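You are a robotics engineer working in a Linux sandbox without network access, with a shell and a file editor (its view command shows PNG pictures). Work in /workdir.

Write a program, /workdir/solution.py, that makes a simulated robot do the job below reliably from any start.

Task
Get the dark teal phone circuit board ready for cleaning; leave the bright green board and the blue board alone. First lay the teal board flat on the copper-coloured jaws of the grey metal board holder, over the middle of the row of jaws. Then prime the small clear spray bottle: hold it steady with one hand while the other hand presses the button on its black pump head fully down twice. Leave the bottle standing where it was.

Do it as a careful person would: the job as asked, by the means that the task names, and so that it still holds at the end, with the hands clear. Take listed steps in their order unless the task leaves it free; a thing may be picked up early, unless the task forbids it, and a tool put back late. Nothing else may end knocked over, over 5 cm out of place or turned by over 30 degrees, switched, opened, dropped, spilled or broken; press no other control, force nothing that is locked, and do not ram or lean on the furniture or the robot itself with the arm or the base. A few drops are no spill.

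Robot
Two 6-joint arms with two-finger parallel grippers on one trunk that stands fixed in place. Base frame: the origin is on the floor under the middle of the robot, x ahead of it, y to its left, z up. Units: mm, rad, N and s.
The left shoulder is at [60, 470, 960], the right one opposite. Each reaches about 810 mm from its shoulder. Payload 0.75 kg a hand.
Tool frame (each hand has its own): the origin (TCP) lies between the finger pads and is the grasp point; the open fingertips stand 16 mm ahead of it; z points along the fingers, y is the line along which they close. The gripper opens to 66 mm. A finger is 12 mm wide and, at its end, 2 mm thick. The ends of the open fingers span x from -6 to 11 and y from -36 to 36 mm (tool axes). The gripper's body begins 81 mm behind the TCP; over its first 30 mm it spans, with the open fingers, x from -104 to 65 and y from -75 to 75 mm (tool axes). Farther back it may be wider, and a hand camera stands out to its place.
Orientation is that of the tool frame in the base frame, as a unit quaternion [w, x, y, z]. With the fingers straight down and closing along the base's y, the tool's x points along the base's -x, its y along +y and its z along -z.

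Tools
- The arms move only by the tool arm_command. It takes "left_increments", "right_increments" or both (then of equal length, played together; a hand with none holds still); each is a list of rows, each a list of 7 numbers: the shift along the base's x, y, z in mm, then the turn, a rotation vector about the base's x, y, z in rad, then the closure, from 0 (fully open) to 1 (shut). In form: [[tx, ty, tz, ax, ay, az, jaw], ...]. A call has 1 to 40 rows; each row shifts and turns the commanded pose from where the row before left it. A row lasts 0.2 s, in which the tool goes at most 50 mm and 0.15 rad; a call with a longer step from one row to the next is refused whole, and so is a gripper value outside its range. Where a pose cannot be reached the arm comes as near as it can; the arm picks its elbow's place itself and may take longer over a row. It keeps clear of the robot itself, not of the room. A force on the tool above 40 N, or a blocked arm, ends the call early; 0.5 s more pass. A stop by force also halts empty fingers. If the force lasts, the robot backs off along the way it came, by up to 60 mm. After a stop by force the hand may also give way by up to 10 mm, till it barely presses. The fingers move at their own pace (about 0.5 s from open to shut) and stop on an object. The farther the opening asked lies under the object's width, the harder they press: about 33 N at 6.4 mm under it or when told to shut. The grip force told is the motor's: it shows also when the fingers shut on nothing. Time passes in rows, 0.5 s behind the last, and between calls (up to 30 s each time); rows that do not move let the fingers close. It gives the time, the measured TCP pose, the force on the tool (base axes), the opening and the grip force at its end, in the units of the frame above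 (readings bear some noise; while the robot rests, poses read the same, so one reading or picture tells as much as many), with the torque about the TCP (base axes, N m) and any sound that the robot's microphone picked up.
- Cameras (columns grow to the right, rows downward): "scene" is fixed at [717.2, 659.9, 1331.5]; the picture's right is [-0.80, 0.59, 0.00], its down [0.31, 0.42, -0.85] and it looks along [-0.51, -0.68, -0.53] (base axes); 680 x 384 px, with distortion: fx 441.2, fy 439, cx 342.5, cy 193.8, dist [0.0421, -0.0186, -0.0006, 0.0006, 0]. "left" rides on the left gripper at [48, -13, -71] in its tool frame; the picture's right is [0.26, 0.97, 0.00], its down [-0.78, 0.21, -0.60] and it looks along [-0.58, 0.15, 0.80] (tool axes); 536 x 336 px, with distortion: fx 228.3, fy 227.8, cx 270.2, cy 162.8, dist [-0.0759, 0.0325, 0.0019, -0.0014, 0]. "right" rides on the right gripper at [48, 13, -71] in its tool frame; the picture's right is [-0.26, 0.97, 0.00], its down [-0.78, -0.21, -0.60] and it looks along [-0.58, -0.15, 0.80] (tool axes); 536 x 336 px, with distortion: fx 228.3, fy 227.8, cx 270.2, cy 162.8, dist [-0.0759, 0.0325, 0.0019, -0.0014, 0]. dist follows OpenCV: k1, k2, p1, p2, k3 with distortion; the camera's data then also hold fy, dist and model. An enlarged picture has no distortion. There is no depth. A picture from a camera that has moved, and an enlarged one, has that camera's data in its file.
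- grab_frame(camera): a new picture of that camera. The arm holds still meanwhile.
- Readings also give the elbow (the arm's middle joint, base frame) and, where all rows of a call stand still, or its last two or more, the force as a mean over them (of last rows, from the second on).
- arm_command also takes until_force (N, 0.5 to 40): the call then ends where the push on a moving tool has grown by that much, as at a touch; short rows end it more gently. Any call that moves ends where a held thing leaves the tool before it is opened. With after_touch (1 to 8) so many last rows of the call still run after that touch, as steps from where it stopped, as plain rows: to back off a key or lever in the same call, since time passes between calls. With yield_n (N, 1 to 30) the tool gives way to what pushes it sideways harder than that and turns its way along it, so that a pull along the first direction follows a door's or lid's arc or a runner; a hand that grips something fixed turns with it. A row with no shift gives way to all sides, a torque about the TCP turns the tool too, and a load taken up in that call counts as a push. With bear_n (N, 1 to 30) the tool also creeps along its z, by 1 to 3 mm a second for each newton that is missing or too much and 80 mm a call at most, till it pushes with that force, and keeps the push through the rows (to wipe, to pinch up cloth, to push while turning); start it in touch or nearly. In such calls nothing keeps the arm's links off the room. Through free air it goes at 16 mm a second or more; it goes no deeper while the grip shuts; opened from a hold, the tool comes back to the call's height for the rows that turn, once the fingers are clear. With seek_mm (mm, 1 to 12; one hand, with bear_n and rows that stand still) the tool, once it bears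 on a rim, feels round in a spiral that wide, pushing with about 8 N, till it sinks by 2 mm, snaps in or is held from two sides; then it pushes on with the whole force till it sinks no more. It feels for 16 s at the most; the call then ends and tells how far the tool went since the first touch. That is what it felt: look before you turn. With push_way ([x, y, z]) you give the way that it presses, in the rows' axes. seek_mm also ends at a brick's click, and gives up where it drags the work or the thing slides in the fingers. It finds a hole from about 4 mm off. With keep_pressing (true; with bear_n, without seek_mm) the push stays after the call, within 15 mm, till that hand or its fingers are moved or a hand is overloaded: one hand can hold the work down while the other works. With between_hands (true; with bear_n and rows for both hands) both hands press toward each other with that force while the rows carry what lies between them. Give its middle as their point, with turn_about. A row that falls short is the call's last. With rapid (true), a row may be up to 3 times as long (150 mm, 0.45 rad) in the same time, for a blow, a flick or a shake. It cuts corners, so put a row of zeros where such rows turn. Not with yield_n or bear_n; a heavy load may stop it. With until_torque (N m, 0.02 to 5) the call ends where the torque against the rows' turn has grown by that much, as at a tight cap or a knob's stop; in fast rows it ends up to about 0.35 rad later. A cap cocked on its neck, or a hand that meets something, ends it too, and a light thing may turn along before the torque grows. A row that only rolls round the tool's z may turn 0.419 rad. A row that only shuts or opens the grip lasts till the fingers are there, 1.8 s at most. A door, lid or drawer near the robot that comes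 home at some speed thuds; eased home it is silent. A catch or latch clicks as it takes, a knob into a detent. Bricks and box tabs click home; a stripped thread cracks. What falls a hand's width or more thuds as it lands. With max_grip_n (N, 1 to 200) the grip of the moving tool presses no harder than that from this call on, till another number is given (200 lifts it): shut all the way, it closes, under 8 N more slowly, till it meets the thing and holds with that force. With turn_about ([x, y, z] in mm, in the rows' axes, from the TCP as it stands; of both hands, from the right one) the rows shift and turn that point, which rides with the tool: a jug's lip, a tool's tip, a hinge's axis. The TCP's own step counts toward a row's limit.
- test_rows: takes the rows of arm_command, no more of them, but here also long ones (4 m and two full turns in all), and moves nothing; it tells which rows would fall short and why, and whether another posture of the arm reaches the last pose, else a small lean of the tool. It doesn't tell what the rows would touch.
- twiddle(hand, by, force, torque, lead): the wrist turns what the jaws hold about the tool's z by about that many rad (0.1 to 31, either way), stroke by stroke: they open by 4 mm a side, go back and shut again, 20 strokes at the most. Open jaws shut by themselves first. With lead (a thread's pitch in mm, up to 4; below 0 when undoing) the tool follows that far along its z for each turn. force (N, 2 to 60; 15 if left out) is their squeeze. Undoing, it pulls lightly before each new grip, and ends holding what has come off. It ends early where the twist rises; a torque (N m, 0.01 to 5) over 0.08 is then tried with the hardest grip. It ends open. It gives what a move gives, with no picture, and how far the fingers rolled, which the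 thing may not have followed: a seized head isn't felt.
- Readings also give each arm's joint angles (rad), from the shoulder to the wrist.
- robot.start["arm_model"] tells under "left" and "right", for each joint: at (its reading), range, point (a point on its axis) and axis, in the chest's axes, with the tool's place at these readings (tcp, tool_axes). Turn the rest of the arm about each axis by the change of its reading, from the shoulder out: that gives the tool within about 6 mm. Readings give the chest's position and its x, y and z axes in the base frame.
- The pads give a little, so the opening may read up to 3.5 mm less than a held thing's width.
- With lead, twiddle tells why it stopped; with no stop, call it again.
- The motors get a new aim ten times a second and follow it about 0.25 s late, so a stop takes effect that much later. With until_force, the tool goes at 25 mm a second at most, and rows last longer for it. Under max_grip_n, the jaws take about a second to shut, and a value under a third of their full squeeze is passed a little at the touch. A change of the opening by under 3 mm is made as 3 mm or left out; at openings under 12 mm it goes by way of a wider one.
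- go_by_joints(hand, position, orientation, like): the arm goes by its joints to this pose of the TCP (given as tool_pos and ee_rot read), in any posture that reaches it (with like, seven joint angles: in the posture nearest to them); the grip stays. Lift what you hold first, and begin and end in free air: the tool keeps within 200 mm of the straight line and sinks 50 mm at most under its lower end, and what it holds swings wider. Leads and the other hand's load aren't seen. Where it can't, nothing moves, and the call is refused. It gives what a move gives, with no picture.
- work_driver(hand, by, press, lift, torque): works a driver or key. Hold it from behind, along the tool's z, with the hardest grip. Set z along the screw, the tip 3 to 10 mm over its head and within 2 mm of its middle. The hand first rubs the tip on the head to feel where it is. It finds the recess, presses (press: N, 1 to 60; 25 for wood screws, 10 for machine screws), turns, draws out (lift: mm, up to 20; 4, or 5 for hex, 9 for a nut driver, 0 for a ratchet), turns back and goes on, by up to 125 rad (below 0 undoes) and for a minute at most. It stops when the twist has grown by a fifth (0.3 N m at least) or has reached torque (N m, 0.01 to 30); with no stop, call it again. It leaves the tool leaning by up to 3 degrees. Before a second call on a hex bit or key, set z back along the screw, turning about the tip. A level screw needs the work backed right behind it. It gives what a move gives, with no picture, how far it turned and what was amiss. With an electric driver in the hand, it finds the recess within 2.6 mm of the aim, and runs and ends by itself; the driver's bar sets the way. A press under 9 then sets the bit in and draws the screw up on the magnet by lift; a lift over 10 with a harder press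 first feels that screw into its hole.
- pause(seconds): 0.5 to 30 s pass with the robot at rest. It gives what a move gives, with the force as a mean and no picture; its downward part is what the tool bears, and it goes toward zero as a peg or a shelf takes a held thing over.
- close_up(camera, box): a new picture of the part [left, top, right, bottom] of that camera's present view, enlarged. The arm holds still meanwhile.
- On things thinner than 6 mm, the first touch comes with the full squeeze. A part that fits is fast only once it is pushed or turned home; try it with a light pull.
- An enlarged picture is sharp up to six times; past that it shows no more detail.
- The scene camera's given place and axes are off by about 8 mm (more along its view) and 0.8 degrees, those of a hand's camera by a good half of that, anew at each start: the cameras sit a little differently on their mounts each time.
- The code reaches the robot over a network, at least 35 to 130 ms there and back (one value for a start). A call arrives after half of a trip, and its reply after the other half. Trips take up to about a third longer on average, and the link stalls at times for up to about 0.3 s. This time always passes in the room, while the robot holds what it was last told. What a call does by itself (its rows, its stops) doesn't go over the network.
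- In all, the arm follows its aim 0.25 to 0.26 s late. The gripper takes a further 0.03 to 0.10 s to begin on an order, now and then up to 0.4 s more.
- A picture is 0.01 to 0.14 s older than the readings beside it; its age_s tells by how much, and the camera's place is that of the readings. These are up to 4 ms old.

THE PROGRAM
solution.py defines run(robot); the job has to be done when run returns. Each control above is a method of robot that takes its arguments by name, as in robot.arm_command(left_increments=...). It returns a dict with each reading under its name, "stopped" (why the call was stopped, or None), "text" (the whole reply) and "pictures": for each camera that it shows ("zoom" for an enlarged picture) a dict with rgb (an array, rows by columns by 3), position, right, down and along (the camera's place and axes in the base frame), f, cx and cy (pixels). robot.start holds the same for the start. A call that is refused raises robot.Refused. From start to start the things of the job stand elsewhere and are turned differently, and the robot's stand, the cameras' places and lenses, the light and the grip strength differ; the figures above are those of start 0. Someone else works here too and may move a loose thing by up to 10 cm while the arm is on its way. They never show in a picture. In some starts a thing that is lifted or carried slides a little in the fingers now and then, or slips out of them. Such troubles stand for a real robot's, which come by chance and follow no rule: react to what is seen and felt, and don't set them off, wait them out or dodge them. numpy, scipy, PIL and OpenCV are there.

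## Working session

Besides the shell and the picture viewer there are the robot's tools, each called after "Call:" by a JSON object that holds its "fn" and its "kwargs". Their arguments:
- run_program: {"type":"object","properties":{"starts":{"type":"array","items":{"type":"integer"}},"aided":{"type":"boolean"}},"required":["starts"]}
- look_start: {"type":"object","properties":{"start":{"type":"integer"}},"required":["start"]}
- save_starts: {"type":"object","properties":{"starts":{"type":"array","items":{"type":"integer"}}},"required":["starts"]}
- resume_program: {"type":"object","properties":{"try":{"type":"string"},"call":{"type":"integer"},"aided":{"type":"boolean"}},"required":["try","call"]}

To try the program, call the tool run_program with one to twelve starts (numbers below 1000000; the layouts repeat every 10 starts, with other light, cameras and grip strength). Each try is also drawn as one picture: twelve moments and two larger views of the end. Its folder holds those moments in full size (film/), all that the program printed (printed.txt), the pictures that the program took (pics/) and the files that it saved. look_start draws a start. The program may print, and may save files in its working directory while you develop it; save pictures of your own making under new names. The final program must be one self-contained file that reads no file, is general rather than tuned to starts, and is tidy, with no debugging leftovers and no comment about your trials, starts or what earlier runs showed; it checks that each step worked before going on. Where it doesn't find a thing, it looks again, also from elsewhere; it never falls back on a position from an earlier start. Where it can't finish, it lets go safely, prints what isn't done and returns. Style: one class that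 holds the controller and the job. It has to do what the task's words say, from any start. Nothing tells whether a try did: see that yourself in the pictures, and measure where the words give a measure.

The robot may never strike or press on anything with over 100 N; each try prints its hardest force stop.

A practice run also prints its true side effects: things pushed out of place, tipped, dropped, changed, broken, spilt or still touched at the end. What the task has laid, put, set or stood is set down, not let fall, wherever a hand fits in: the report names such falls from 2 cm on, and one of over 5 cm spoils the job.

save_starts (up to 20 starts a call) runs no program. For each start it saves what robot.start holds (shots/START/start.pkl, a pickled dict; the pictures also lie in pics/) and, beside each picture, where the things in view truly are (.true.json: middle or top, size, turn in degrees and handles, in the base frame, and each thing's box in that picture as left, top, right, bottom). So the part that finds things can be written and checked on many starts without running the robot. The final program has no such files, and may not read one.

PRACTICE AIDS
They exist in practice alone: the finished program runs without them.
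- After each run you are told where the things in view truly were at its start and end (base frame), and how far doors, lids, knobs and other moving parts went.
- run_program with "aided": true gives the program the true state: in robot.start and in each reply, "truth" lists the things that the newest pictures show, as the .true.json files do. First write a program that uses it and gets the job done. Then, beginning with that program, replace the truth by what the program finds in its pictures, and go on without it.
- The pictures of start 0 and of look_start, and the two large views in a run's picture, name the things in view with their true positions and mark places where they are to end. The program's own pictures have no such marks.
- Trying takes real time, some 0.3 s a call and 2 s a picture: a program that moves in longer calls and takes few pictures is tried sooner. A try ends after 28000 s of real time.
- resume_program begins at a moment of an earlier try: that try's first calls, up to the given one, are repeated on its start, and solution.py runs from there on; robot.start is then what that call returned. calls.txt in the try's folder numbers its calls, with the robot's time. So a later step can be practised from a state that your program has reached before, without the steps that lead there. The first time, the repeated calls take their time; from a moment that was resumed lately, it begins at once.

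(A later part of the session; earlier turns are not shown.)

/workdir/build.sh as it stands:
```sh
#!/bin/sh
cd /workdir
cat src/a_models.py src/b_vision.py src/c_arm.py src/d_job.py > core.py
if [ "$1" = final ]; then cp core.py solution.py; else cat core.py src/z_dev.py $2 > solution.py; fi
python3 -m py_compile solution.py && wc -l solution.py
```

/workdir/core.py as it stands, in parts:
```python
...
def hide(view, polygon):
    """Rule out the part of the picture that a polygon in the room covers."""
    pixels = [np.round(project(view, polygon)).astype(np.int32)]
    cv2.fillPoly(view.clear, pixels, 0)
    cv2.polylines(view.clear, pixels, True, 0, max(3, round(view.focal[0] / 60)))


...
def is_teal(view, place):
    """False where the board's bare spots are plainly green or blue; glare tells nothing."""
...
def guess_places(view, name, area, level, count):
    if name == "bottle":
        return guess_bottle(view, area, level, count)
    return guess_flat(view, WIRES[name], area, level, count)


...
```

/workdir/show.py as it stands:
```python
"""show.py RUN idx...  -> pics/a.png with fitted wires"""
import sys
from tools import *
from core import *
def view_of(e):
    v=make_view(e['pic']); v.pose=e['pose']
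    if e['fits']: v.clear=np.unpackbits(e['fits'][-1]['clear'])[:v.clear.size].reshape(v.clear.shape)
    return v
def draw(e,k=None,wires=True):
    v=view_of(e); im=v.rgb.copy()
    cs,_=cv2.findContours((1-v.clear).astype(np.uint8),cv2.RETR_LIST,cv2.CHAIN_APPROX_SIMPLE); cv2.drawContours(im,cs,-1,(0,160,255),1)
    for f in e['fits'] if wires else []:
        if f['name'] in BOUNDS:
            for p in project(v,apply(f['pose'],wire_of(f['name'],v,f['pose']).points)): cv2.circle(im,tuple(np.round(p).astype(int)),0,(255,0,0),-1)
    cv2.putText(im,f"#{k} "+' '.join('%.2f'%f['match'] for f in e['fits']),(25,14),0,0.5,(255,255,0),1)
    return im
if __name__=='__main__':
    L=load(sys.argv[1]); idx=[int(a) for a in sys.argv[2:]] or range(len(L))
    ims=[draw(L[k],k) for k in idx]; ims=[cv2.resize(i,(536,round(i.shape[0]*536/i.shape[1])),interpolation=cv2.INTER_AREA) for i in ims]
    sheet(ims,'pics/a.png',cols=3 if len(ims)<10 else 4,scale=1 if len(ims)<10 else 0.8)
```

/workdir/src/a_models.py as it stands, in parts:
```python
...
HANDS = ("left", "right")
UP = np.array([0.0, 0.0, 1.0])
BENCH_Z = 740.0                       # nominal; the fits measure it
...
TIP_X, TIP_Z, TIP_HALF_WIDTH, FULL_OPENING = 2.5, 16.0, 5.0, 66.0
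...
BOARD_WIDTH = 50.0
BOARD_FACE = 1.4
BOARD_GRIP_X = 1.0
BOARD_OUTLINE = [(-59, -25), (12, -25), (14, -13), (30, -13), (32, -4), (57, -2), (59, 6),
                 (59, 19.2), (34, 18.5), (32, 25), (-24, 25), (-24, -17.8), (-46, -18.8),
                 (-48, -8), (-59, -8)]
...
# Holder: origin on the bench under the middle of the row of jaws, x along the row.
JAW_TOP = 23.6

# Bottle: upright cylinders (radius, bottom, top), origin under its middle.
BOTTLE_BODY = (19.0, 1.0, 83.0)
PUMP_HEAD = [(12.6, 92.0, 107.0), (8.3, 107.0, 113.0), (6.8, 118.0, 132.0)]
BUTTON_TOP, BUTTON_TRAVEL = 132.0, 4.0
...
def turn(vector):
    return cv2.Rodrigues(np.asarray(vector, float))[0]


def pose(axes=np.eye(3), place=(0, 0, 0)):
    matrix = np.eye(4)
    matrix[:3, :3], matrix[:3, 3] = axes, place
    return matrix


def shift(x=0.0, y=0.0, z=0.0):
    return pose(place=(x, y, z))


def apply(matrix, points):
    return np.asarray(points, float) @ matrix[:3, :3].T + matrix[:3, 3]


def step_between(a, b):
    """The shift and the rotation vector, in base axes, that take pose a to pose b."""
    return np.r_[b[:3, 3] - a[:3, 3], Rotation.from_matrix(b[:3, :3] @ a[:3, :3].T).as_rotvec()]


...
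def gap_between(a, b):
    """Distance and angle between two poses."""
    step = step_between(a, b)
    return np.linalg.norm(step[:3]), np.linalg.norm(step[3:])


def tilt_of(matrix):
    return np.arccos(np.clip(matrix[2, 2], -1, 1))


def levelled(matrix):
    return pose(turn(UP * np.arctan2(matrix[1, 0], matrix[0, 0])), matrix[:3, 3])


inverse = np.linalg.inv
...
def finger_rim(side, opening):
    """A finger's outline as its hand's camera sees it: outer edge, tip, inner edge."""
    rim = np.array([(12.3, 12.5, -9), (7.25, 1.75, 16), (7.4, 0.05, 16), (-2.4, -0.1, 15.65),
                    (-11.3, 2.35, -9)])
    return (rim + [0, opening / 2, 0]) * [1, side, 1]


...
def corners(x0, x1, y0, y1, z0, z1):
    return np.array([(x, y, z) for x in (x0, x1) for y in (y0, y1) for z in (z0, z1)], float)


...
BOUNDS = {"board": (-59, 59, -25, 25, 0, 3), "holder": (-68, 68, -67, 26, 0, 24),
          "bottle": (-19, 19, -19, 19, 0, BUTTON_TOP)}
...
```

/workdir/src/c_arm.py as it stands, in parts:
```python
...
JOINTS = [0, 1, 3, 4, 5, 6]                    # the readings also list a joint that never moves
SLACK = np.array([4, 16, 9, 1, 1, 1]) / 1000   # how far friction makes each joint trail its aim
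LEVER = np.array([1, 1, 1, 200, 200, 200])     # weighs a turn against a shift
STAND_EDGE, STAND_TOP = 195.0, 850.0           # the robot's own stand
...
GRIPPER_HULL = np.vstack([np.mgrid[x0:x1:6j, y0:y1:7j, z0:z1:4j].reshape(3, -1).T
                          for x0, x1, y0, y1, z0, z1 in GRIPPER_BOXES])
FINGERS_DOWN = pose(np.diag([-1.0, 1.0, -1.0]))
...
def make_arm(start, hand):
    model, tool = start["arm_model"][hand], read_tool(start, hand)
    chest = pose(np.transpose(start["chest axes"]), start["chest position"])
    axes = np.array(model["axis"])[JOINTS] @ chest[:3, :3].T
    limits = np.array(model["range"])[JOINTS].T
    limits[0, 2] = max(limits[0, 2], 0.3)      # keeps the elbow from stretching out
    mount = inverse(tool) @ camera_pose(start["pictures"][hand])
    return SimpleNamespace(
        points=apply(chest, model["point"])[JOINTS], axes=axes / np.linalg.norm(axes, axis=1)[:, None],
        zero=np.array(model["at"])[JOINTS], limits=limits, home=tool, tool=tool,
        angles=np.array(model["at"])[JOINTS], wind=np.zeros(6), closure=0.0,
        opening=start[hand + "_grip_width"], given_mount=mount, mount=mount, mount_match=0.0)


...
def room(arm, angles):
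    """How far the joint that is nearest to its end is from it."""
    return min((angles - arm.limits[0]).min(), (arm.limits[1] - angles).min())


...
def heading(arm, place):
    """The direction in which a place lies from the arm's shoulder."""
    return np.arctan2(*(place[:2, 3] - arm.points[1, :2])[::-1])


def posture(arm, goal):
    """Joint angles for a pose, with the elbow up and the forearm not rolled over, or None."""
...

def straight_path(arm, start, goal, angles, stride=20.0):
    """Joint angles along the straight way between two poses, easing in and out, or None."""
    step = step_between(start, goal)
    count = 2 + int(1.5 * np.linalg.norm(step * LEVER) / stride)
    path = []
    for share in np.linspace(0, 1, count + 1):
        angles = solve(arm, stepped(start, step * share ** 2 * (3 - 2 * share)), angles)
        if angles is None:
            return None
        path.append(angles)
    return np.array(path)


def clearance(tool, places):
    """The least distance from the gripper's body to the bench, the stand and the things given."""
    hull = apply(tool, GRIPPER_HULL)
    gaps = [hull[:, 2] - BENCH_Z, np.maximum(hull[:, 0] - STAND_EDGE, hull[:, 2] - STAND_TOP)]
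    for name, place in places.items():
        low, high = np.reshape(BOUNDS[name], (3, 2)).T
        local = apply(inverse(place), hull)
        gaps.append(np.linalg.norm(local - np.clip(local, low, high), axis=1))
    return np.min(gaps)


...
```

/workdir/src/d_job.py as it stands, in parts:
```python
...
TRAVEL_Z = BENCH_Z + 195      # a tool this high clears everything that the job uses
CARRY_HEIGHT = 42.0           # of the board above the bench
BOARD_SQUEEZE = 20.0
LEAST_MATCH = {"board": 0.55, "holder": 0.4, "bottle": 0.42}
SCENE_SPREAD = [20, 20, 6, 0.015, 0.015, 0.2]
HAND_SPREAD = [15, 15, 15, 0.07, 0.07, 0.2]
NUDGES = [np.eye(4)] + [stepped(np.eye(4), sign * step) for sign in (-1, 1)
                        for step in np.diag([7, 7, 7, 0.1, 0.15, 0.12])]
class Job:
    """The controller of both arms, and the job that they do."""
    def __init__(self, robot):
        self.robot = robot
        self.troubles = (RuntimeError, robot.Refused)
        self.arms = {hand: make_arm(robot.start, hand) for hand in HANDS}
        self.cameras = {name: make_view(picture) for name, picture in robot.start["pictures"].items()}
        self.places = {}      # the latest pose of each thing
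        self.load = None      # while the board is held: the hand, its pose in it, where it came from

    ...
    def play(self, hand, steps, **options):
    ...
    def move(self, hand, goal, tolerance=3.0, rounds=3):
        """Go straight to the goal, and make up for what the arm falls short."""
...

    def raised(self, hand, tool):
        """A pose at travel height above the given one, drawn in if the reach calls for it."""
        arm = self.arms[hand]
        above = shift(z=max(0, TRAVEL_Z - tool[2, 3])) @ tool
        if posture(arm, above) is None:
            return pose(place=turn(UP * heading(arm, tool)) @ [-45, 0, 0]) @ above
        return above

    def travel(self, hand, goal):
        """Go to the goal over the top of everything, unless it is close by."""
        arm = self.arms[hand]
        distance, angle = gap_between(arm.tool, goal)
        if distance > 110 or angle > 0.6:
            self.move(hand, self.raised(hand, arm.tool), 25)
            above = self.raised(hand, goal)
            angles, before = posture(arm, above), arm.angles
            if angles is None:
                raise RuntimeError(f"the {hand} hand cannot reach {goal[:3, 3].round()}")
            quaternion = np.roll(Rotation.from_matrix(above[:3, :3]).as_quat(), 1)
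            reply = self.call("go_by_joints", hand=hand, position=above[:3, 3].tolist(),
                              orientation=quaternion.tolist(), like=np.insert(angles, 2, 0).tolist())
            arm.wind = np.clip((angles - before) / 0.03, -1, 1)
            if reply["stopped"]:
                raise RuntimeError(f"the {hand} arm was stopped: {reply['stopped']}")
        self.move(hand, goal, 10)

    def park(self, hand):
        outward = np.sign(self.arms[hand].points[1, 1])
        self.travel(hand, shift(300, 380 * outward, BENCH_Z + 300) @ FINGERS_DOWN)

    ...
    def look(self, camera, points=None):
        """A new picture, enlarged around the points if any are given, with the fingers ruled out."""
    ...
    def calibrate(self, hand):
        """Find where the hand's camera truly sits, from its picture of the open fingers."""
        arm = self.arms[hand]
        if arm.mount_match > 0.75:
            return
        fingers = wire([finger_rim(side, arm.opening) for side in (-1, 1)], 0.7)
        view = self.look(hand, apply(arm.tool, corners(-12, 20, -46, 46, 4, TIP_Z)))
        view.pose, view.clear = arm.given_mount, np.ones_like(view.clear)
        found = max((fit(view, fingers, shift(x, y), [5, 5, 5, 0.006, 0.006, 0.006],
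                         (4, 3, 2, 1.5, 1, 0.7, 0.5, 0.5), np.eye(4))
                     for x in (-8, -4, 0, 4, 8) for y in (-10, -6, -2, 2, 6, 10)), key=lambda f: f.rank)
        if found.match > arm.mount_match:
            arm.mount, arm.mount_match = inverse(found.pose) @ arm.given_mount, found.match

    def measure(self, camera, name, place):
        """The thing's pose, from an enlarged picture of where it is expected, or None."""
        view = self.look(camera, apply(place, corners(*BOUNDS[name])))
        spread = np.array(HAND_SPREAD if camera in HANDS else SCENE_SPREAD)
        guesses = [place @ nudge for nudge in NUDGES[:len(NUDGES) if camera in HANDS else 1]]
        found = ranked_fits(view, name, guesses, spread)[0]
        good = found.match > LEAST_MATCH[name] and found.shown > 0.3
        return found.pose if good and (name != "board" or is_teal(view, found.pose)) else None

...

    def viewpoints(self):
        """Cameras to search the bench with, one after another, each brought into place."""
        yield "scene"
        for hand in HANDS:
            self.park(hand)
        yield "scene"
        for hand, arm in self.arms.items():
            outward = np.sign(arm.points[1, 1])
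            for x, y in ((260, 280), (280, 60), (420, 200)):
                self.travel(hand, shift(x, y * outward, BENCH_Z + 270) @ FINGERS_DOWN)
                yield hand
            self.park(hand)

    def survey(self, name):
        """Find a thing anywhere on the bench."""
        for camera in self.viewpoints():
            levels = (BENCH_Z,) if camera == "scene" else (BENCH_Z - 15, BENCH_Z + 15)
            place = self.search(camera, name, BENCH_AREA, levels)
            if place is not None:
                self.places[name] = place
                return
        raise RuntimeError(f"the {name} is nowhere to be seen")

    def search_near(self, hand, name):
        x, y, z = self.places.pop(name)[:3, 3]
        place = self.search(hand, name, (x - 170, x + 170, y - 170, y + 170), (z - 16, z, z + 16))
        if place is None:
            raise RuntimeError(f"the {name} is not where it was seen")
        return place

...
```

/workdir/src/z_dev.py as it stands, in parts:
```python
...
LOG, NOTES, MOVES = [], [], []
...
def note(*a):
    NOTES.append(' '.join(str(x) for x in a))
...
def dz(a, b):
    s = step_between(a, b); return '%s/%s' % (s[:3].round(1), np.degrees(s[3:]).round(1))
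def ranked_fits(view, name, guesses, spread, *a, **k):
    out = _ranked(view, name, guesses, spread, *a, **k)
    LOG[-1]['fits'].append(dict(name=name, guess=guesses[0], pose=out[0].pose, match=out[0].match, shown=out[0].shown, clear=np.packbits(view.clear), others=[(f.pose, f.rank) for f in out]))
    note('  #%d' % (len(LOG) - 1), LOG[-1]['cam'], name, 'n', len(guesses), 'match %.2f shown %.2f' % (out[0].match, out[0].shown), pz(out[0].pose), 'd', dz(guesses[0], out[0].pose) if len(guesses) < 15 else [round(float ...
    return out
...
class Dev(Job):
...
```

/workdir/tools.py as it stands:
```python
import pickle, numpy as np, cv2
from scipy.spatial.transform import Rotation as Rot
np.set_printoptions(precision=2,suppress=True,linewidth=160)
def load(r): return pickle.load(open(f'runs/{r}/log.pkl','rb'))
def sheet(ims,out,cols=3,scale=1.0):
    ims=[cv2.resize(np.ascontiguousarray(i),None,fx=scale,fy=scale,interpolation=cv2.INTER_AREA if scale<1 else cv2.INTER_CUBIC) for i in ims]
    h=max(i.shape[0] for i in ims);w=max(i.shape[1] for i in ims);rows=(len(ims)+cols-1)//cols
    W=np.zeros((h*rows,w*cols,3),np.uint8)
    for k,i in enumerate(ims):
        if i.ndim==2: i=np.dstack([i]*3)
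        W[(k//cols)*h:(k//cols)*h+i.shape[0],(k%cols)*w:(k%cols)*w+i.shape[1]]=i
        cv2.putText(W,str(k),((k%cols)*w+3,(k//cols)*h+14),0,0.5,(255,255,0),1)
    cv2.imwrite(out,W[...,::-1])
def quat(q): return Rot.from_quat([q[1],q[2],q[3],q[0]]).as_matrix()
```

```bash
cd /workdir && python3 - <<'E'
p='src/a_models.py'; s=open(p).read()
s=s.replace("BOARD_GRIP_X = 1.0\n","BOARD_GRIP_PLACES = (1, 6, -5, -11, -17)      # along its length, where it has both long edges\n")
s=s.replace("JAW_TOP = 23.6\n","""JAW_TOP = 23.6
HOLDER_BOXES = [(-68, 68, -67, 26, 0, 15), (21, 38, -26, 26, 0, JAW_TOP), (-38, -21, -26, 26, 0, JAW_TOP),
                (58, 68, -26, 26, 0, 22), (-68, -58, -26, 26, 0, 22), (-86, -68, -9, 9, 0, 20),
                (-54, 32, -61, -35, 0, 20)]
""")
s=s.replace('''def levelled(matrix):''','''def unturned(matrix):
    """The same place and tilt, with no turn about the thing's own axis."""
    return pose(turn(np.cross(UP, matrix[:3, 2])), matrix[:3, 3])


def levelled(matrix):''')
open(p,'w').write(s)

p='src/c_arm.py'; s=open(p).read()
s=s.replace("[4, 16, 9, 1, 1, 1]","[3, 19, 5, 2, 2, 2]")
s=s.replace("limits[0, 2] = max(limits[0, 2], 0.3)      # keeps","limits[0, 2] = max(limits[0, 2], 0.5)      # keeps")
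s=s.replace('''def straight_path(''','''def strain(arm, angles):
    """Grows as a joint nears its end or the arm stretches, where friction reads as a large force."""
    if angles is None:
        return np.inf
    return max(0, 0.98 - angles[2]) + 3 * max(0, 0.2 - room(arm, angles))


def straight_path(''')
s=s[:s.index('def clearance')]+'''def distance_to(points, place, boxes):
    """The least distance from the points to the boxes of a thing that stands at the place."""
    local = apply(inverse(place), points)
    return min(np.linalg.norm(local - np.clip(local, box[::2], box[1::2]), axis=1).min() for box in boxes)


def body_clearance(tool, bottle):
    """The least distance from the gripper's body to the stand and the bottle."""
    hull = apply(tool, GRIPPER_HULL)
    return min(np.maximum(hull[:, 0] - STAND_EDGE, hull[:, 2] - STAND_TOP).min(),
               distance_to(hull, bottle, [BOUNDS["bottle"]]))


def finger_clearance(tool, opening, holder):
    """The least distance from the holder to the fingers as they close on the board."""
    shares = np.linspace(0, 1, 6)[:, None, None]
    rims = [finger_rim(side, gap) for side in (-1, 1) for gap in (BOARD_WIDTH, opening)]
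    edges = [rim[[1, 2, 3]] * (1 - shares) + rim[[0, 0, 4]] * shares for rim in rims]
    return distance_to(apply(tool, np.reshape(edges, (-1, 3))), holder, HOLDER_BOXES)


def leaning(yaw, lean):
    """A tool pose with the fingertips at the origin, leaning about the line along which they close."""
    return pose(turn(UP * yaw)) @ pose(turn([0, lean, 0])) @ FINGERS_DOWN @ shift(-TIP_X, 0, -TIP_Z)


def board_grip(yaw, lean):
    """The tool's pose on the board: at its long edges, the fingertips level with its underside."""
    return shift(z=TIP_HALF_WIDTH * abs(np.sin(lean))) @ leaning(yaw, lean)


def backed(tool, distance):
    return tool @ shift(z=-distance)


def lookout(tool):
    """A pose from which the hand's camera has a good view of what the tool would touch."""
    return tool @ shift(20 if tool[2, 2] < -0.6 else -25, 0, -100)


'''
open(p,'w').write(s)

p='src/d_job.py'; s=open(p).read()
a=s.index("    def raised("); b=s.index("    def travel(")
s=s[:a]+'''    def raised(self, hand, tool):
        """A pose at travel height above the given one, drawn in as far as the reach calls for."""
        arm, rise = self.arms[hand], max(0, TRAVEL_Z - tool[2, 3])
        poses = [shift(*turn(UP * heading(arm, tool)) @ [-pull, 0, rise]) @ tool for pull in (0, 20, 40, 60)]
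        return min(poses, key=lambda above: round(strain(arm, posture(arm, above)), 1))

'''+s[b:]
s=s.replace("arm.mount_match > 0.75","arm.mount_match > 0.9")
a=s.index("    def measure("); b=s.index("    def viewpoints(")
s=s[:a]+'''    def view_of(self, camera, name, place=None):
        view = self.look(camera, None if place is None else apply(place, corners(*BOUNDS[name])))
        if name == "holder" and camera in HANDS and "board" in self.places:
            hide(view, apply(self.places["board"], [(x, y, BOARD_FACE) for x, y in BOARD_OUTLINE]))
        return view

    def measure(self, camera, name, place):
        """The thing's pose, from an enlarged picture of where it is expected, or None."""
        view = self.view_of(camera, name, place)
        found = ranked_fits(view, name, [place @ nudge for nudge in NUDGES], SPREAD[camera in HANDS])[0]
        if found.match < LEAST_MATCH[name] or found.shown < 0.2:
            return None
        if name == "board":
            return found.pose if is_teal(view, found.pose) else None
        return unturned(found.pose) if name == "bottle" else found.pose

    def search(self, camera, name, area, levels):
        """The thing's pose, from a whole picture and enlargements of the likely places, or None."""
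        view = self.view_of(camera, name)
        guesses = [guess for level in levels for guess in guess_places(view, name, area, level, 8)]
        tried = []
        for found in ranked_fits(view, name, guesses, SPREAD[camera in HANDS]):
            if found.rank > 0.2 and all(gap_between(found.pose, other)[0] > 15 for other in tried):
                tried.append(found.pose)
                place = self.measure(camera, name, found.pose)
                if place is not None:
                    return place
        return None

'''+s[b:]
s=s.replace('''SCENE_SPREAD = [20, 20, 6, 0.015, 0.015, 0.2]
HAND_SPREAD = [15, 15, 15, 0.07, 0.07, 0.2]
''','''SPREAD = {False: [20, 20, 6, 0.015, 0.015, 0.2], True: [15, 15, 15, 0.07, 0.07, 0.2]}
''')
s=s.replace('''                self.places[name] = place
                return
        raise''','''                place[2, 3] = max(place[2, 3], BENCH_Z)
                self.places[name] = place
                return
        raise''')
a=s.index("    def search_near("); 
s=s[:a]+'''    def track(self, hand, name, expected=True):
        """Measure a thing anew with a hand's camera, seeking round about if it is not as expected."""
        self.calibrate(hand)
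        before = self.places.pop(name)
        place = self.measure(hand, name, before) if expected else None
        if place is None:
            x, y, z = before[:3, 3]
            place = self.search(hand, name, (x - 170, x + 170, y - 170, y + 170), (z - 16, z, z + 16))
        if place is None:
            raise RuntimeError(f"the {name} is not where it was seen")
        self.places[name] = place
        return gap_between(before, place)[0]

    def visit(self, hand, name, grip):
        self.travel(hand, lookout(self.places[name] @ grip))
        self.track(hand, name, expected=False)

    def approach(self, hand, name, grip, distances):
        """Come up to a grip on the thing in stages, measuring it anew at each."""
        self.travel(hand, backed(self.places[name] @ grip, distances[0]))
        for distance in distances:
            tolerance = 1.0 + 0.08 * distance
            for _ in range(3):
                self.move(hand, backed(self.places[name] @ grip, distance), tolerance)
                if self.track(hand, name) > 8 + 0.4 * distance:
                    raise RuntimeError(f"the {name} has moved")
                miss = step_between(self.arms[hand].tool, backed(self.places[name] @ grip, distance))
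                if np.linalg.norm(miss * LEVER) < 2.5 * tolerance:
                    break
            else:
                raise RuntimeError(f"the {hand} hand cannot get to the {name}")

    # ------------------------------------------------------------ the board

    def plan_board(self):
        """Choose the hand, its lean on the board and which way round the board will lie."""
        board, holder = self.places["board"], self.places["holder"]
        plans = []
        for hand, yaw, lean, end in product(HANDS, (0, np.pi), np.radians(range(-45, 46, 5)), (0, np.pi)):
            arm, grip, seat = self.arms[hand], board_grip(yaw, lean), pose(turn(UP * end), UP * JAW_TOP)
            tools = [board @ grip, holder @ seat @ grip]
            postures = [posture(arm, tool) for tool in tools]
            cost = sum(strain(arm, angles) for angles in postures)
            if cost < np.inf:
                cost += 0.5 * max(strain(arm, posture(arm, lookout(tool))) for tool in tools)
                cost += 0.02 * max(0, 25 - min(body_clearance(tool, self.places["bottle"]) for tool in tools))
                cost += abs(lean) + 0.05 * abs(postures[1][5] - postures[0][5])
                plans.append(SimpleNamespace(cost=cost, hand=hand, grip=grip, seat=seat, tools=tools,
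                                             angles=postures[0]))
        for plan in sorted(plans, key=lambda plan: plan.cost):
            if straight_path(self.arms[plan.hand], *plan.tools, plan.angles, 60) is not None:
                return plan
        raise RuntimeError("no hand can take the board to the holder")

    def fit_fingers(self, grip):
        """Where along the board to take it, and how wide to open, so as to miss the holder."""
        def room_for(choice):
            gap = finger_clearance(self.places["board"] @ shift(choice[0]) @ grip, choice[1],
                                   self.places["holder"])
            return min(gap, 5) - 0.02 * abs(choice[0]) + 0.05 * choice[1]
        along, opening = max(product(BOARD_GRIP_PLACES, (FULL_OPENING, 61, 57)), key=room_for)
        return shift(along) @ grip, opening

    def pick_board(self, plan):
        hand, arm = plan.hand, self.arms[plan.hand]
        grip, opening = self.fit_fingers(plan.grip)
        self.approach(hand, "board", grip, (50, 20))
        if opening < FULL_OPENING:
            self.grip(hand, 1 - opening / FULL_OPENING)
        self.approach(hand, "board", grip, (7,))
        self.move(hand, self.places["board"] @ shift(z=-2.5) @ grip, 0, 2)
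        self.grip(hand, 1.0, BOARD_SQUEEZE)
        self.load = SimpleNamespace(hand=hand, pose=inverse(grip), origin=self.places["board"])
        self.carry_to(shift(z=LIFT) @ self.load.origin, 5)
        self.check_load()

    def check_load(self):
        """Measure how the board sits in the fingers."""
        arm = self.arms[self.load.hand]
        place = self.measure(self.load.hand, "board", arm.tool @ self.load.pose)
        if place is None or abs(apply(inverse(arm.tool), place[:3, 3])[2] - TIP_Z) > 12:
            raise RuntimeError("the board is not in the fingers")
        self.places["board"], self.load.pose = place, inverse(arm.tool) @ place

    def carry_to(self, place, tolerance=3.0, rounds=3):
        if abs(self.arms[self.load.hand].opening - BOARD_WIDTH) > 5:
            raise RuntimeError("the board is not between the fingers")
        self.move(self.load.hand, place @ inverse(self.load.pose), tolerance, rounds)

    def put_board(self, plan):
        """Line the board up with the row of jaws, bring it in along the row and set it down."""
        def over(height, along=0.0):
            return self.places["holder"] @ shift(along, 0, height) @ plan.seat

        along = apply(inverse(self.places["holder"]), self.places["board"][:3, 3])[0]
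        if abs(along) > 130:
            self.carry_to(over(LIFT - JAW_TOP, 165 * np.sign(along)), 8, 1)
        here = self.arms[plan.hand].tool @ self.load.pose
        self.carry_to(shift(z=max(0, over(LIFT)[2, 3] - here[2, 3])) @ levelled_like(here, over(0)), 5, 2)
        self.carry_to(over(LIFT), 5, 2)
        self.check_load()
        if self.track(plan.hand, "holder") > 15:
            raise RuntimeError("the holder has moved")
        self.carry_to(over(7), 2.5)
        self.check_load()
        self.carry_to(over(0.5), 1.5, 2)
        self.grip(plan.hand, 0.0)
        self.load, self.places["board"] = None, over(0)
        self.move(plan.hand, backed(self.arms[plan.hand].tool, 30), 10, 1)

    def board_lies_well(self, hand):
        if gap_between(self.places["board"], self.places["holder"])[0] > 130:
            return False
        self.track(hand, "holder")
        seat = inverse(self.places["holder"]) @ self.places["board"]
        return (np.hypot(*seat[:2, 3]) < 8 and abs(seat[2, 3] - JAW_TOP) < 4
                and tilt_of(seat) < 0.05 and abs(seat[1, 0]) < 0.2)

    def lay_board(self):
        for name in ("bottle", "board", "holder"):
            if name not in self.places:
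                self.survey(name)
                self.holder_measured &= name != "holder"
        plan = self.plan_board()
        if not self.holder_measured:
            self.visit(plan.hand, "holder", plan.seat @ plan.grip)
            self.approach(plan.hand, "holder", plan.seat @ plan.grip, (45,))
            self.holder_measured = True
        self.visit(plan.hand, "board", plan.grip)
        if self.board_lies_well(plan.hand):
            return
        plan = self.plan_board()
        self.pick_board(plan)
        self.put_board(plan)
        self.travel(plan.hand, lookout(self.places["board"] @ plan.grip))
        self.track(plan.hand, "board")
        if not self.board_lies_well(plan.hand):
            raise RuntimeError("the board does not lie flat on the middle of the jaws")

    # ------------------------------------------------------------ the bottle

    def plan_bottle(self):
        """The nearer hand presses from above, the other holds from the side."""
        bottle = self.places["bottle"]
        presser, helper = sorted(HANDS, key=lambda hand: np.linalg.norm(
            self.arms[hand].points[1] - bottle[:3, 3]))
        arm = self.arms[presser]
        presses = {lean: shift(z=BUTTON_TOP) @ leaning(heading(arm, bottle), -lean)
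                   for lean in np.radians(range(0, 31, 3))}
        lean = min(presses, key=lambda lean: lean + strain(arm, posture(arm, bottle @ presses[lean])))
        hold = shift(z=HOLD_HEIGHT) @ leaning(heading(self.arms[helper], bottle), -HOLD_LEAN) @ shift(z=TIP_Z)
        return SimpleNamespace(presser=presser, helper=helper, press=presses[lean], hold=hold)

    def prime_bottle(self):
        if "bottle" not in self.places:
            self.survey("bottle")
        plan = self.plan_bottle()
        self.park(plan.helper)
        self.travel(plan.presser, self.raised(plan.presser, backed(self.places["bottle"] @ plan.press, 90)))
        self.track(plan.presser, "bottle", expected=False)
        self.approach(plan.presser, "bottle", plan.press, (50,))
        from_above = self.places["bottle"]
        self.move(plan.presser, self.raised(plan.presser, backed(from_above @ plan.press, 70)), 10)
        self.visit(plan.helper, "bottle", plan.hold)
        self.approach(plan.helper, "bottle", plan.hold, (80, 45, 15, 0))
        self.grip(plan.helper, 1.0, BOTTLE_SQUEEZE)
        self.track(plan.helper, "bottle")
        from_side = self.places["bottle"]
        self.places["bottle"] = from_above
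        self.grip(plan.presser, 1.0)
        self.approach(plan.presser, "bottle", plan.press, (40, 18, 8))
        self.press(plan, from_side)
        self.move(plan.presser, self.raised(plan.presser, backed(self.arms[plan.presser].tool, 70)), 10)
        self.grip(plan.helper, 0.0)
        self.move(plan.helper, backed(self.arms[plan.helper].tool, 90), 10)

    # ------------------------------------------------------------ the whole job

    def recover(self):
        if self.load:
            self.places["board"] = self.arms[self.load.hand].tool @ self.load.pose
            self.places["board"][2, 3] = self.load.origin[2, 3]
        self.load = None
        for hand, arm in self.arms.items():
            if arm.closure:
                self.grip(hand, 0.0)
            if arm.tool[2, 3] < BENCH_Z + 80:
                self.move(hand, backed(arm.tool, 60), 10)

    def attempt(self, step, tries):
        for _ in range(tries):
            try:
                step()
                return True
            except self.troubles as trouble:
                print("Starting this step again:", str(trouble)[:90])
                self.recover()
        return False

    def run(self):
        self.attempt(self.lay_board, 8)
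        self.attempt(self.prime_bottle, 2)


def run(robot):
    Job(robot).run()
'''
s=s.replace("levelled_like(here, over(0))","here")
s=s.replace("CARRY_HEIGHT = 42.0           # of the board above the bench\nBOARD_SQUEEZE = 20.0\n","LIFT = 17.0                   # how high the board is carried above what lies under it\nBOARD_SQUEEZE, BOTTLE_SQUEEZE = 200.0, 10.0\nHOLD_HEIGHT, HOLD_LEAN = 73.0, np.radians(75)\n")
s=s.replace("        self.load = None      # while","        self.holder_measured = False\n        self.load = None      # while")
open(p,'w').write(s)
E
cat > src/exp1.py <<'E'

def _press(self, plan, from_side):
    hand, arm = plan.presser, self.arms[plan.presser]
    pts = apply(from_side, corners(-14, 14, -14, 14, 88, 145))
    def shot(tag):
        self.look(plan.helper, pts); LOG[-1]['tag'] = tag; LOG[-1]['bottle'] = from_side
        note('  shot #%d' % (len(LOG) - 1), tag, 'presser', dz(top, arm.tool), 'F', np.array(self.last[hand + '_contact_force']), 'helper', dz(h0, self.arms[plan.helper].tool), np.array(self.last[plan.helper + '_contact_force']))
    top = self.places['bottle'] @ plan.press; h0 = self.arms[plan.helper].tool
    shot('before')
    self.move(hand, top, 1.0, 2); shot('touch')
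    for k in range(9):
        self.play(hand, [[0, 0, -2, 0, 0, 0]] * 2 + [[0] * 6]); shot('down %d' % (4 * k + 4))
        if abs(self.last[hand + '_contact_force'][2]) > 30: break
    self.play(hand, [[0, 0, 8, 0, 0, 0]] * ((k + 2) // 2 + 2)); arm.wind[:] = 0; shot('up')
    self.approach(hand, 'bottle', plan.press, (8,)); top = self.places['bottle'] @ plan.press
    self.move(hand, top, 1.0, 2); shot('touch')
    self.play(hand, [[0] * 6] * 5, bear_n=25); shot('bear')
    self.play(hand, [[0] * 6] * 5, bear_n=25); shot('bear')
    self.move(hand, backed(top, 15), 3); shot('up')
Dev.press = _press
Dev.run = lambda self: self.attempt(self.prime_bottle, 1)
E
./build.sh dev src/exp1.py
```

```text
1030 solution.py
```

Call:
{"fn": "run_program", "kwargs": {"starts": [1]}}

```text
start 1: the program ran to its end; ended at 93 s after 87 calls; force stops 0; side effects: none; picture: runs/010_start1/film.png
truly, at the start (base frame, mm): phone mainboard middle [517.0, 237.0, 742.0], turned 118.0 degrees; board holder jaws top [471.0, 50.0, 760.0], turned -90.0 degrees; small spray bottle middle [430.0, -100.0, 792.0], turned -90.0 degrees; spray button middle [430.0, -100.0, 865.0], slid to -0.0 (shut 0.0, open 4.0); spray pump head middle [430.0, -100.0, 800.0], turned -90.0 degrees; chip clamp lever middle [419.0, 33.0, 757.0], turned to 0.0 degrees (shut 0.0, open 80.0); right holder jaw middle [471.0, 21.0, 757.0], slid to -0.0 (shut -4.0, open 16.0); circuit board holder middle [451.0, 50.0, 752.0], turned -90.0 degrees; chip clamp slider middle [423.0, 95.0, 757.0], slid to 0.0 (shut 0.0, open 20.0); left holder jaw middle [471.0, 79.0, 757.0], slid to 0.0 (shut -4.0, open 16.0); holder screw knob middle [471.0, 93.0, 751.0], turned to 0.0 degrees (shut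 -480.0, open 1920.0)
truly, at the end (base frame, mm): phone mainboard middle [517.0, 237.0, 742.0], turned 118.0 degrees; board holder jaws top [471.0, 50.0, 760.0], turned -90.0 degrees; small spray bottle middle [428.0, -100.0, 792.0], turned -91.0 degrees; spray button middle [428.0, -100.0, 865.0], slid to -0.0 (shut 0.0, open 4.0); spray pump head middle [428.0, -100.0, 800.0], turned -91.0 degrees; chip clamp lever middle [419.0, 33.0, 757.0], turned to 0.0 degrees (shut 0.0, open 80.0); right holder jaw middle [471.0, 21.0, 757.0], slid to -0.0 (shut -4.0, open 16.0); circuit board holder middle [451.0, 50.0, 752.0], turned -90.0 degrees; chip clamp slider middle [423.0, 95.0, 757.0], slid to 0.0 (shut 0.0, open 20.0); left holder jaw middle [471.0, 79.0, 757.0], slid to 0.0 (shut -4.0, open 16.0); holder screw knob middle [471.0, 93.0, 751.0], turned to 0.0 degrees (shut -480.0, open 1920.0); microfibre cloth middle [653.0, -102.0, 743.0], its own corners [[555.0, -9.0, 743.0], [559.0, -195.0, 743.0], [745.0, -192.0, 743.0], [741.0, -7.0, 743.0]], 100% lying open; flat precision screwdriver middle [706.0, 44.0, 746.0], turned 14.0 degrees; phone mainboard middle [585.0, -316.0, 746.0], turned -89.0 degrees; cross precision screwdriver middle [721.0, 90.0, 746.0], turned -6.0 degrees; board tray middle [615.0, -315.0, 747.0], turned -88.0 degrees
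truly, parts that move: spray button slides from 0 (shut) to 4 (open) mm: -0 at the start, -0 to 4.4 on the way, -0 at the end; chip clamp lever turns from 0 (shut) to 80 (open) degrees: 0 at the start, 0 to 0 on the way, 0 at the end; right holder jaw slides from -4 (shut) to 16 (open) mm: -0 at the start, -0 to -0 on the way, -0 at the end; chip clamp slider slides from 0 (shut) to 20 (open) mm: 0 at the start, 0 to 0 on the way, 0 at the end; left holder jaw slides from -4 (shut) to 16 (open) mm: 0 at the start, 0 to 0 on the way, 0 at the end; holder screw knob turns from -480 (shut) to 1920 (open) degrees: 0 at the start, 0 to 0 on the way, 0 at the end
```

```bash
cd /workdir && cat runs/010_start1/notes.txt | cut -c1-190
```

```text
  #0 scene bottle n 8 match 0.92 shown 1.00 [419.8 -98.3 737.8]/[-0.3  0.7 -7.7] d [-2.2 -0.3 -2.2]/[-0.3  0.7 -7.7]
  #1 scene bottle n 13 match 0.87 shown 1.00 [421.8 -96.5 740. ]/[-0.3  0.7 -9.4] d [2.  1.9 2.2]/[-0.   0.1 -1.8]
 calib #2 right match 0.97 [ 2. -3. -2.]/[ 0.1 -0.3 -0.2]
  #3 right bottle n 24 match 0.75 shown 1.00 [ 449.7 -113.   734.3]/[-3.6 -4.2  5.6] d [0.6, 0.55, 0.43, 0.38, 0.36]
  #4 right bottle n 13 match 0.80 shown 1.00 [ 445.4 -113.7  736.4]/[-3.8 -2.5  2.3] d [-4.3 -0.6  2.2]/[-0.1  1.6 -3.4]
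   c8 t12.9 right rows 6 at [437.3 -99.3 933.4] err [-1.  -0.3 -0.4]/[ 0.2 -0.   0.3] F [-8.9 -9.9  0.1]
  #5 right bottle n 13 match 0.76 shown 1.00 [ 443.5 -112.2  736.4]/[-3.9 -2.4 -0.9] d [-1.9  1.4 -0.1]/[-0.1  0.1 -0.9]
   c10 t15.0 right rows 5 at [ 423.3 -108.8  954.3] err [1.4 1.  0.7]/[-0.4 -0.1 -0.2] F [17.8 17.6  1. ]
   c12 t20.3 left rows 8 at [388.3 -28.  854.2] err [-1.9  0.5 -0.1]/[ 0.4 -0.1 -0.5] F [-6.2 11.3  8.9]
 calib #6 left match 0.93 [-5.6 -7.2 -1.7]/[0.1 0.1 0. ]
  #7 left bottle n 24 match 0.63 shown 0.74 [ 430.3 -119.3  734.7]/[-2.4 -2.1  0.2] d [0.47, 0.41, 0.34, 0.33, 0.31]
  #8 left bottle n 13 match 0.59 shown 0.74 [ 428.2 -114.8  734.4]/[-2.2 -2.3  2.4] d [-2.   4.5 -0.2]/[ 0.1 -0.2  2.2]
   c16 t27.2 left rows 5 at [383.3 -44.5 825.4] err [ 0.2  2.2 -0.9]/[-0.4 -0.2  0.3] F [-6.  12.4  6.6]
  #9 left bottle n 13 match 0.69 shown 0.80 [ 425.6 -110.4  734.9]/[ 0.5 -0.5 -1. ] d [-2.7  4.4  0.4]/[ 2.7  1.8 -1. ]
   c18 t29.4 left rows 5 at [399.4 -75.4 821.8] err [-2.3 -0.3 -0.2]/[-0.1 -0.3 -0.1] F [-8.9 13.7  7.3]
  #10 left bottle n 13 match 0.56 shown 0.79 [ 423.  -103.6  736.6]/[ 3.8  2.3 -5.9] d [-2.6  6.8  1.8]/[ 3.3  2.8 -5.9]
   c20 t31.3 left rows 4 at [404.8 -72.6 823. ] err [ 1.6  0.9 -3.7]/[0.2 0.4 0.5] F [-1.8  3.9 -9.4]
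   c21 t32.4 left rows 3 at [403.8 -74.5 828.8] err [ 0.6 -1.   2.1]/[-0.2 -0.1 -0.1] F [  7.7 -14.6 -10.4]
  #11 left bottle n 13 match 0.60 shown 0.78 [ 421.2 -101.7  736.5]/[4.2 2.9 1.1] d [-1.8  1.9 -0.2]/[0.4 0.8 1.1]
   c23 t34.6 left rows 5 at [417.7 -93.5 816.2] err [-0.2  2.4 -0.5]/[ 0.2 -0.1  0.3] F [-10.5  15.4   6.8]
   c24 t35.7 left rows 3 at [418.7 -95.8 816.8] err [0.8 0.1 0.1]/[-0.1  0.1  0.2] F [-9.9 15.6  7.1]
  #12 left bottle n 13 match 0.72 shown 0.79 [ 426.8 -104.9  737. ]/[2.3 0.7 6. ] d [ 5.5 -3.2  0.6]/[-1.7 -2.5  5.9]
   c26 t37.5 left rows 3 at [420.5 -96.8 818.2] err [ 0.1 -0.4  1.4]/[ 0.1 -0.1  0.1] F [ 2.1 -1.   4.1]
  #13 left bottle n 13 match 0.71 shown 0.78 [ 426.8 -105.   737.2]/[2.4 0.6 6.8] d [ 0.  -0.1  0.2]/[ 0.2 -0.4  6.8]
   c28 t39.4 left rows 4 at [ 426.6 -107.4  809.9] err [-1.4  1.2 -2.6]/[-0.1  0.   0. ] F [-10.9  17.    7.4]
   c29 t40.5 left rows 3 at [ 427.4 -109.6  811. ] err [-0.6 -1.  -1.5]/[ 0.2  0.2 -0. ] F [-3.3  3.3 -6.3]
   c30 t41.7 left rows 3 at [ 427.8 -109.4  811.8] err [-0.2 -0.8 -0.7]/[ 0.1 -0.2 -0.1] F [  6.8 -11.7  -7.8]
  #14 left bottle n 13 match 0.69 shown 0.77 [ 427.2 -106.4  737.2]/[  1.5   0.7 -10.1] d [ 0.4 -1.5 -0. ]/[ -0.9   0.2 -10.1]
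   c32 t43.4 left rows 3 at [ 429.  -108.2  814.6] err [0.8 0.8 2.1]/[-0.4 -0.2  0.1] F [ 3.4 -6.1  3.1]
   c33 t44.6 left rows 3 at [ 428.4 -108.1  812.4] err [ 0.2  0.9 -0.1]/[ 0.2  0.1 -0. ] F [-10.3  16.2   8. ]
   c34 t45.8 left rows 3 at [ 426.1 -109.5  812.4] err [-2.1 -0.5 -0.1]/[ 0.2  0.1 -0. ] F [-8.9 16.   9. ]
  #15 left bottle n 13 match 0.71 shown 0.76 [ 427.2 -105.1  737.2]/[2.1 0.5 0.7] d [-0.   1.3  0. ]/[ 0.6 -0.1  0.7]
 grip c36 left (1.0, 10.0) w 34.3 9.9 at [ 426.2 -110.5  812.7]
  #16 left bottle n 13 match 0.73 shown 0.67 [ 426.6 -107.5  737.8]/[ 1.8 -0.4 -0.4] d [-0.6 -2.4  0.5]/[-0.3 -0.9 -0.4]
 grip c38 right (1.0,) w 0.0 17.6 at [ 421.8 -109.7  954.5]
   c39 t52.8 right rows 5 at [436.9 -98.4 922.6] err [-0.4 -0.7 -1.1]/[-0.   0.1 -0.1] F [-15.4 -14.9  -2.4]
  #17 right bottle n 13 match 0.70 shown 1.00 [ 442.1 -111.8  738.3]/[-3.3 -3.   7.2] d [-1.4  0.5  2. ]/[ 0.4 -0.4  7.2]
   c41 t54.7 right rows 4 at [ 434.9 -101.8  903.4] err [ 0.3 -0.8 -0.4]/[-0.1 -0.   0. ] F [18.4 18.   0.8]
  #18 right bottle n 13 match 0.64 shown 0.97 [ 443.9 -109.6  738.9]/[-2.7 -5.   2.8] d [1.8 2.2 0.6]/[ 0.4 -1.7  2.8]
   c43 t56.4 right rows 3 at [ 430.1 -100.4  904.4] err [-1.   0.   0.2]/[0.  0.4 0.4] F [17.6 17.8  0.7]
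  #19 right bottle n 13 match 0.59 shown 0.95 [ 442.8 -107.1  741. ]/[-1.4 -4.5  0.7] d [-1.1  2.5  2.1]/[1.1 0.5 0.7]
   c45 t58.0 right rows 3 at [ 431.6 -101.9  896.4] err [-0.6 -0.3 -0.2]/[-0.  -0.1 -0.2] F [15.4 17.9 -0.7]
  #20 right bottle n 13 match 0.59 shown 0.94 [ 442.9 -105.9  740.9]/[-0.8 -5.  -1.9] d [ 0.1  1.1 -0.1]/[ 0.7 -0.5 -1.9]
  shot #21 before presser [0.1 0.4 8. ]/[-0.4  0.3 -0.2] F [15.4 17.9 -0.7] helper [ 0.2  0.  -0.1]/[ 0.  -0.  -0.1] [-6.6 13.2  7.6]
   c48 t59.8 right rows 3 at [ 431.1 -102.5  889.2] err [-0.7 -0.6  0.7]/[-0.2 -0.1 -0.1] F [16.3 16.7 -0.8]
   c49 t61.0 right rows 3 at [ 433.1 -101.6  889.4] err [1.2 0.3 0.9]/[ 0.3 -0.3 -0.1] F [0.  1.1 4.3]
  shot #22 touch presser [1.2 0.3 0.9]/[ 0.3 -0.3 -0.1] F [0.  1.1 4.3] helper [ 0.2  0.  -0.1]/[ 0.  -0.  -0.1] [-6.9 12.8  8. ]
  shot #23 down 4 presser [2.6 1.1 0.1]/[ 0.7 -0.6 -0. ] F [1.4 3.1 4.6] helper [ 0.3  0.1 -0.1]/[ 0.  -0.  -0.1] [-6.8 12.4  8.3]
  shot #24 down 8 presser [ 3.4  2.2 -0.2]/[ 1.  -0.9 -0. ] F [2.2 2.8 8.2] helper [ 0.7  0.5 -0.1]/[-0.1  0.2 -0.1] [-7.3 11.9  7.4]
  shot #25 down 12 presser [ 4.6  3.  -1.5]/[ 1.4 -1.2  0.1] F [ 6.5  6.2 13.1] helper [ 1.7  0.8 -0.3]/[-0.2  0.4 -0. ] [-7.3 12.4  7.1]
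  shot #26 down 16 presser [ 4.7  3.5 -2.1]/[ 1.5 -1.3  0.1] F [ 4.6  5.5 14.3] helper [ 1.9  1.  -0.3]/[-0.2  0.4  0. ] [-6.4 11.8  7.7]
   ! 59 arm_command 67.1 None ['heard: click']
  shot #27 down 20 presser [ 4.8  3.5 -4.3]/[ 1.7 -1.4  0. ] F [ 8.7  7.8 18.8] helper [ 2.2  1.1 -0.3]/[-0.2  0.4  0. ] [-7.  12.3  7.1]
  shot #28 down 24 presser [ 5.4  3.7 -4.8]/[ 1.9 -1.7  0.1] F [ 6.2  6.9 21.8] helper [ 2.4  1.4 -0.5]/[-0.2  0.4  0.1] [-7.6 12.6  7.3]
  shot #29 down 28 presser [ 5.8  4.4 -4.7]/[ 2.3 -1.9  0.2] F [ 3.9  4.2 24.9] helper [ 2.9  1.7 -0.3]/[-0.3  0.5  0.1] [-7.1 12.5  7.8]
  shot #30 down 32 presser [ 7.5  5.4 -4.3]/[ 2.6 -2.3  0.2] F [ 6.9  7.4 27.8] helper [ 3.9  2.3 -0. ]/[-0.3  0.5  0.2] [-7.  13.2  7.4]
  shot #31 down 36 presser [ 8.7  6.5 -4.1]/[ 2.9 -2.8  0.3] F [ 7.3  7.6 31.1] helper [ 5.   2.8 -0.1]/[-0.4  0.6  0.4] [-6.2 13.4  8.3]
  shot #32 up presser [ 1.  -1.2  9.3]/[-0.2  0.5 -0.1] F [-7.8 -6.9 -4.7] helper [ 1.1  0.4 -0.6]/[ 0.1 -0.2 -0.3] [-6.5 11.6  7.6]
   c71 t75.3 right rows 3 at [ 432.2 -101.4  898. ] err [1.  0.4 1.5]/[-0.1  0.1 -0.1] F [15.6 13.9 -0.8]
   c72 t76.4 right rows 3 at [ 432.1 -101.7  896.4] err [ 0.9  0.1 -0.1]/[-0.1  0.1 -0.1] F [17.1 16.8 -1.3]
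  #33 right bottle n 13 match 0.54 shown 0.94 [ 442.7 -105.   741. ]/[-0.4 -4.6 -5. ] d [-0.2  1.   0. ]/[ 0.6  0.3 -5. ]
   c74 t78.1 right rows 3 at [ 431.4 -102.2  889.9] err [-1.2 -0.7  1.3]/[-0.  -0.3  0. ] F [1.7 2.6 4.9]
   c75 t79.3 right rows 3 at [ 431.7 -102.5  888. ] err [-0.9 -1.  -0.6]/[0.2 0.1 0. ] F [-13.7 -13.3   1.4]
  shot #34 touch presser [-0.9 -1.  -0.6]/[0.2 0.1 0. ] F [-13.7 -13.3   1.4] helper [ 1.2  0.5 -0.6]/[ 0.  -0.1 -0.3] [-6.3 12.1  8.1]
   ! 77 arm_command 80.9 None ['heard: click']
  shot #35 bear presser [ 5.9  4.6 -3.6]/[ 1.9 -1.4  0. ] F [-1.  -0.7 22.8] helper [ 5.6  3.2 -0.5]/[-0.6  0.9  0.6] [-6.  14.   6.4]
  shot #36 bear presser [ 8.3  6.8 -3.9]/[ 2.6 -2.1  0.1] F [-0.4  1.  28.1] helper [ 7.4  4.6 -0.5]/[-0.7  1.   0.9] [-3.7 14.2  7.5]
   c81 t84.0 right rows 4 at [ 427.6 -104.1  888. ] err [ -3.8  -2.7 -15.6]/[-0.9  0.6  0.1] F [-3.2 -3.5  0.7]
   c82 t85.3 right rows 4 at [ 430.5 -105.   896.2] err [-0.9 -3.6 -7.4]/[-0.7  1.1 -0.3] F [-7.9 -8.2 -5.1]
   c83 t86.5 right rows 3 at [ 432.3 -100.6  898. ] err [ 0.9  0.8 -5.6]/[-0.3 -0.   0.4] F [12.5 11.4 -1. ]
  shot #37 up presser [-0.3  0.9  9.4]/[-0.3 -0.   0.4] F [12.5 11.4 -1. ] helper [-1.3 -1.1 -1. ]/[ 0.1 -0.2 -0.6] [-6.5 10.9  6.5]
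   c85 t88.8 right rows 8 at [426.2 -99.  961.3] err [-0.4  0.5 -6.5]/[-1.   0.6 -0.1] F [ 0.3 -0.1 -8.4]
 grip c86 left (0.0,) w 65.9 0.1 at [ 424.3 -111.3  810.8]
   c87 t93.3 left rows 9 at [380.4 -40.7 843.4] err [ 2.1 -2.2  6.4]/[-0.3  0.1 -0.1] F [  7.2 -14.1 -10.7]
```

```bash
cd /workdir && python3 show.py 010_start1 4 8 10 15 17 20 21 23 26 27 31 36
```

```text
(no output)
```

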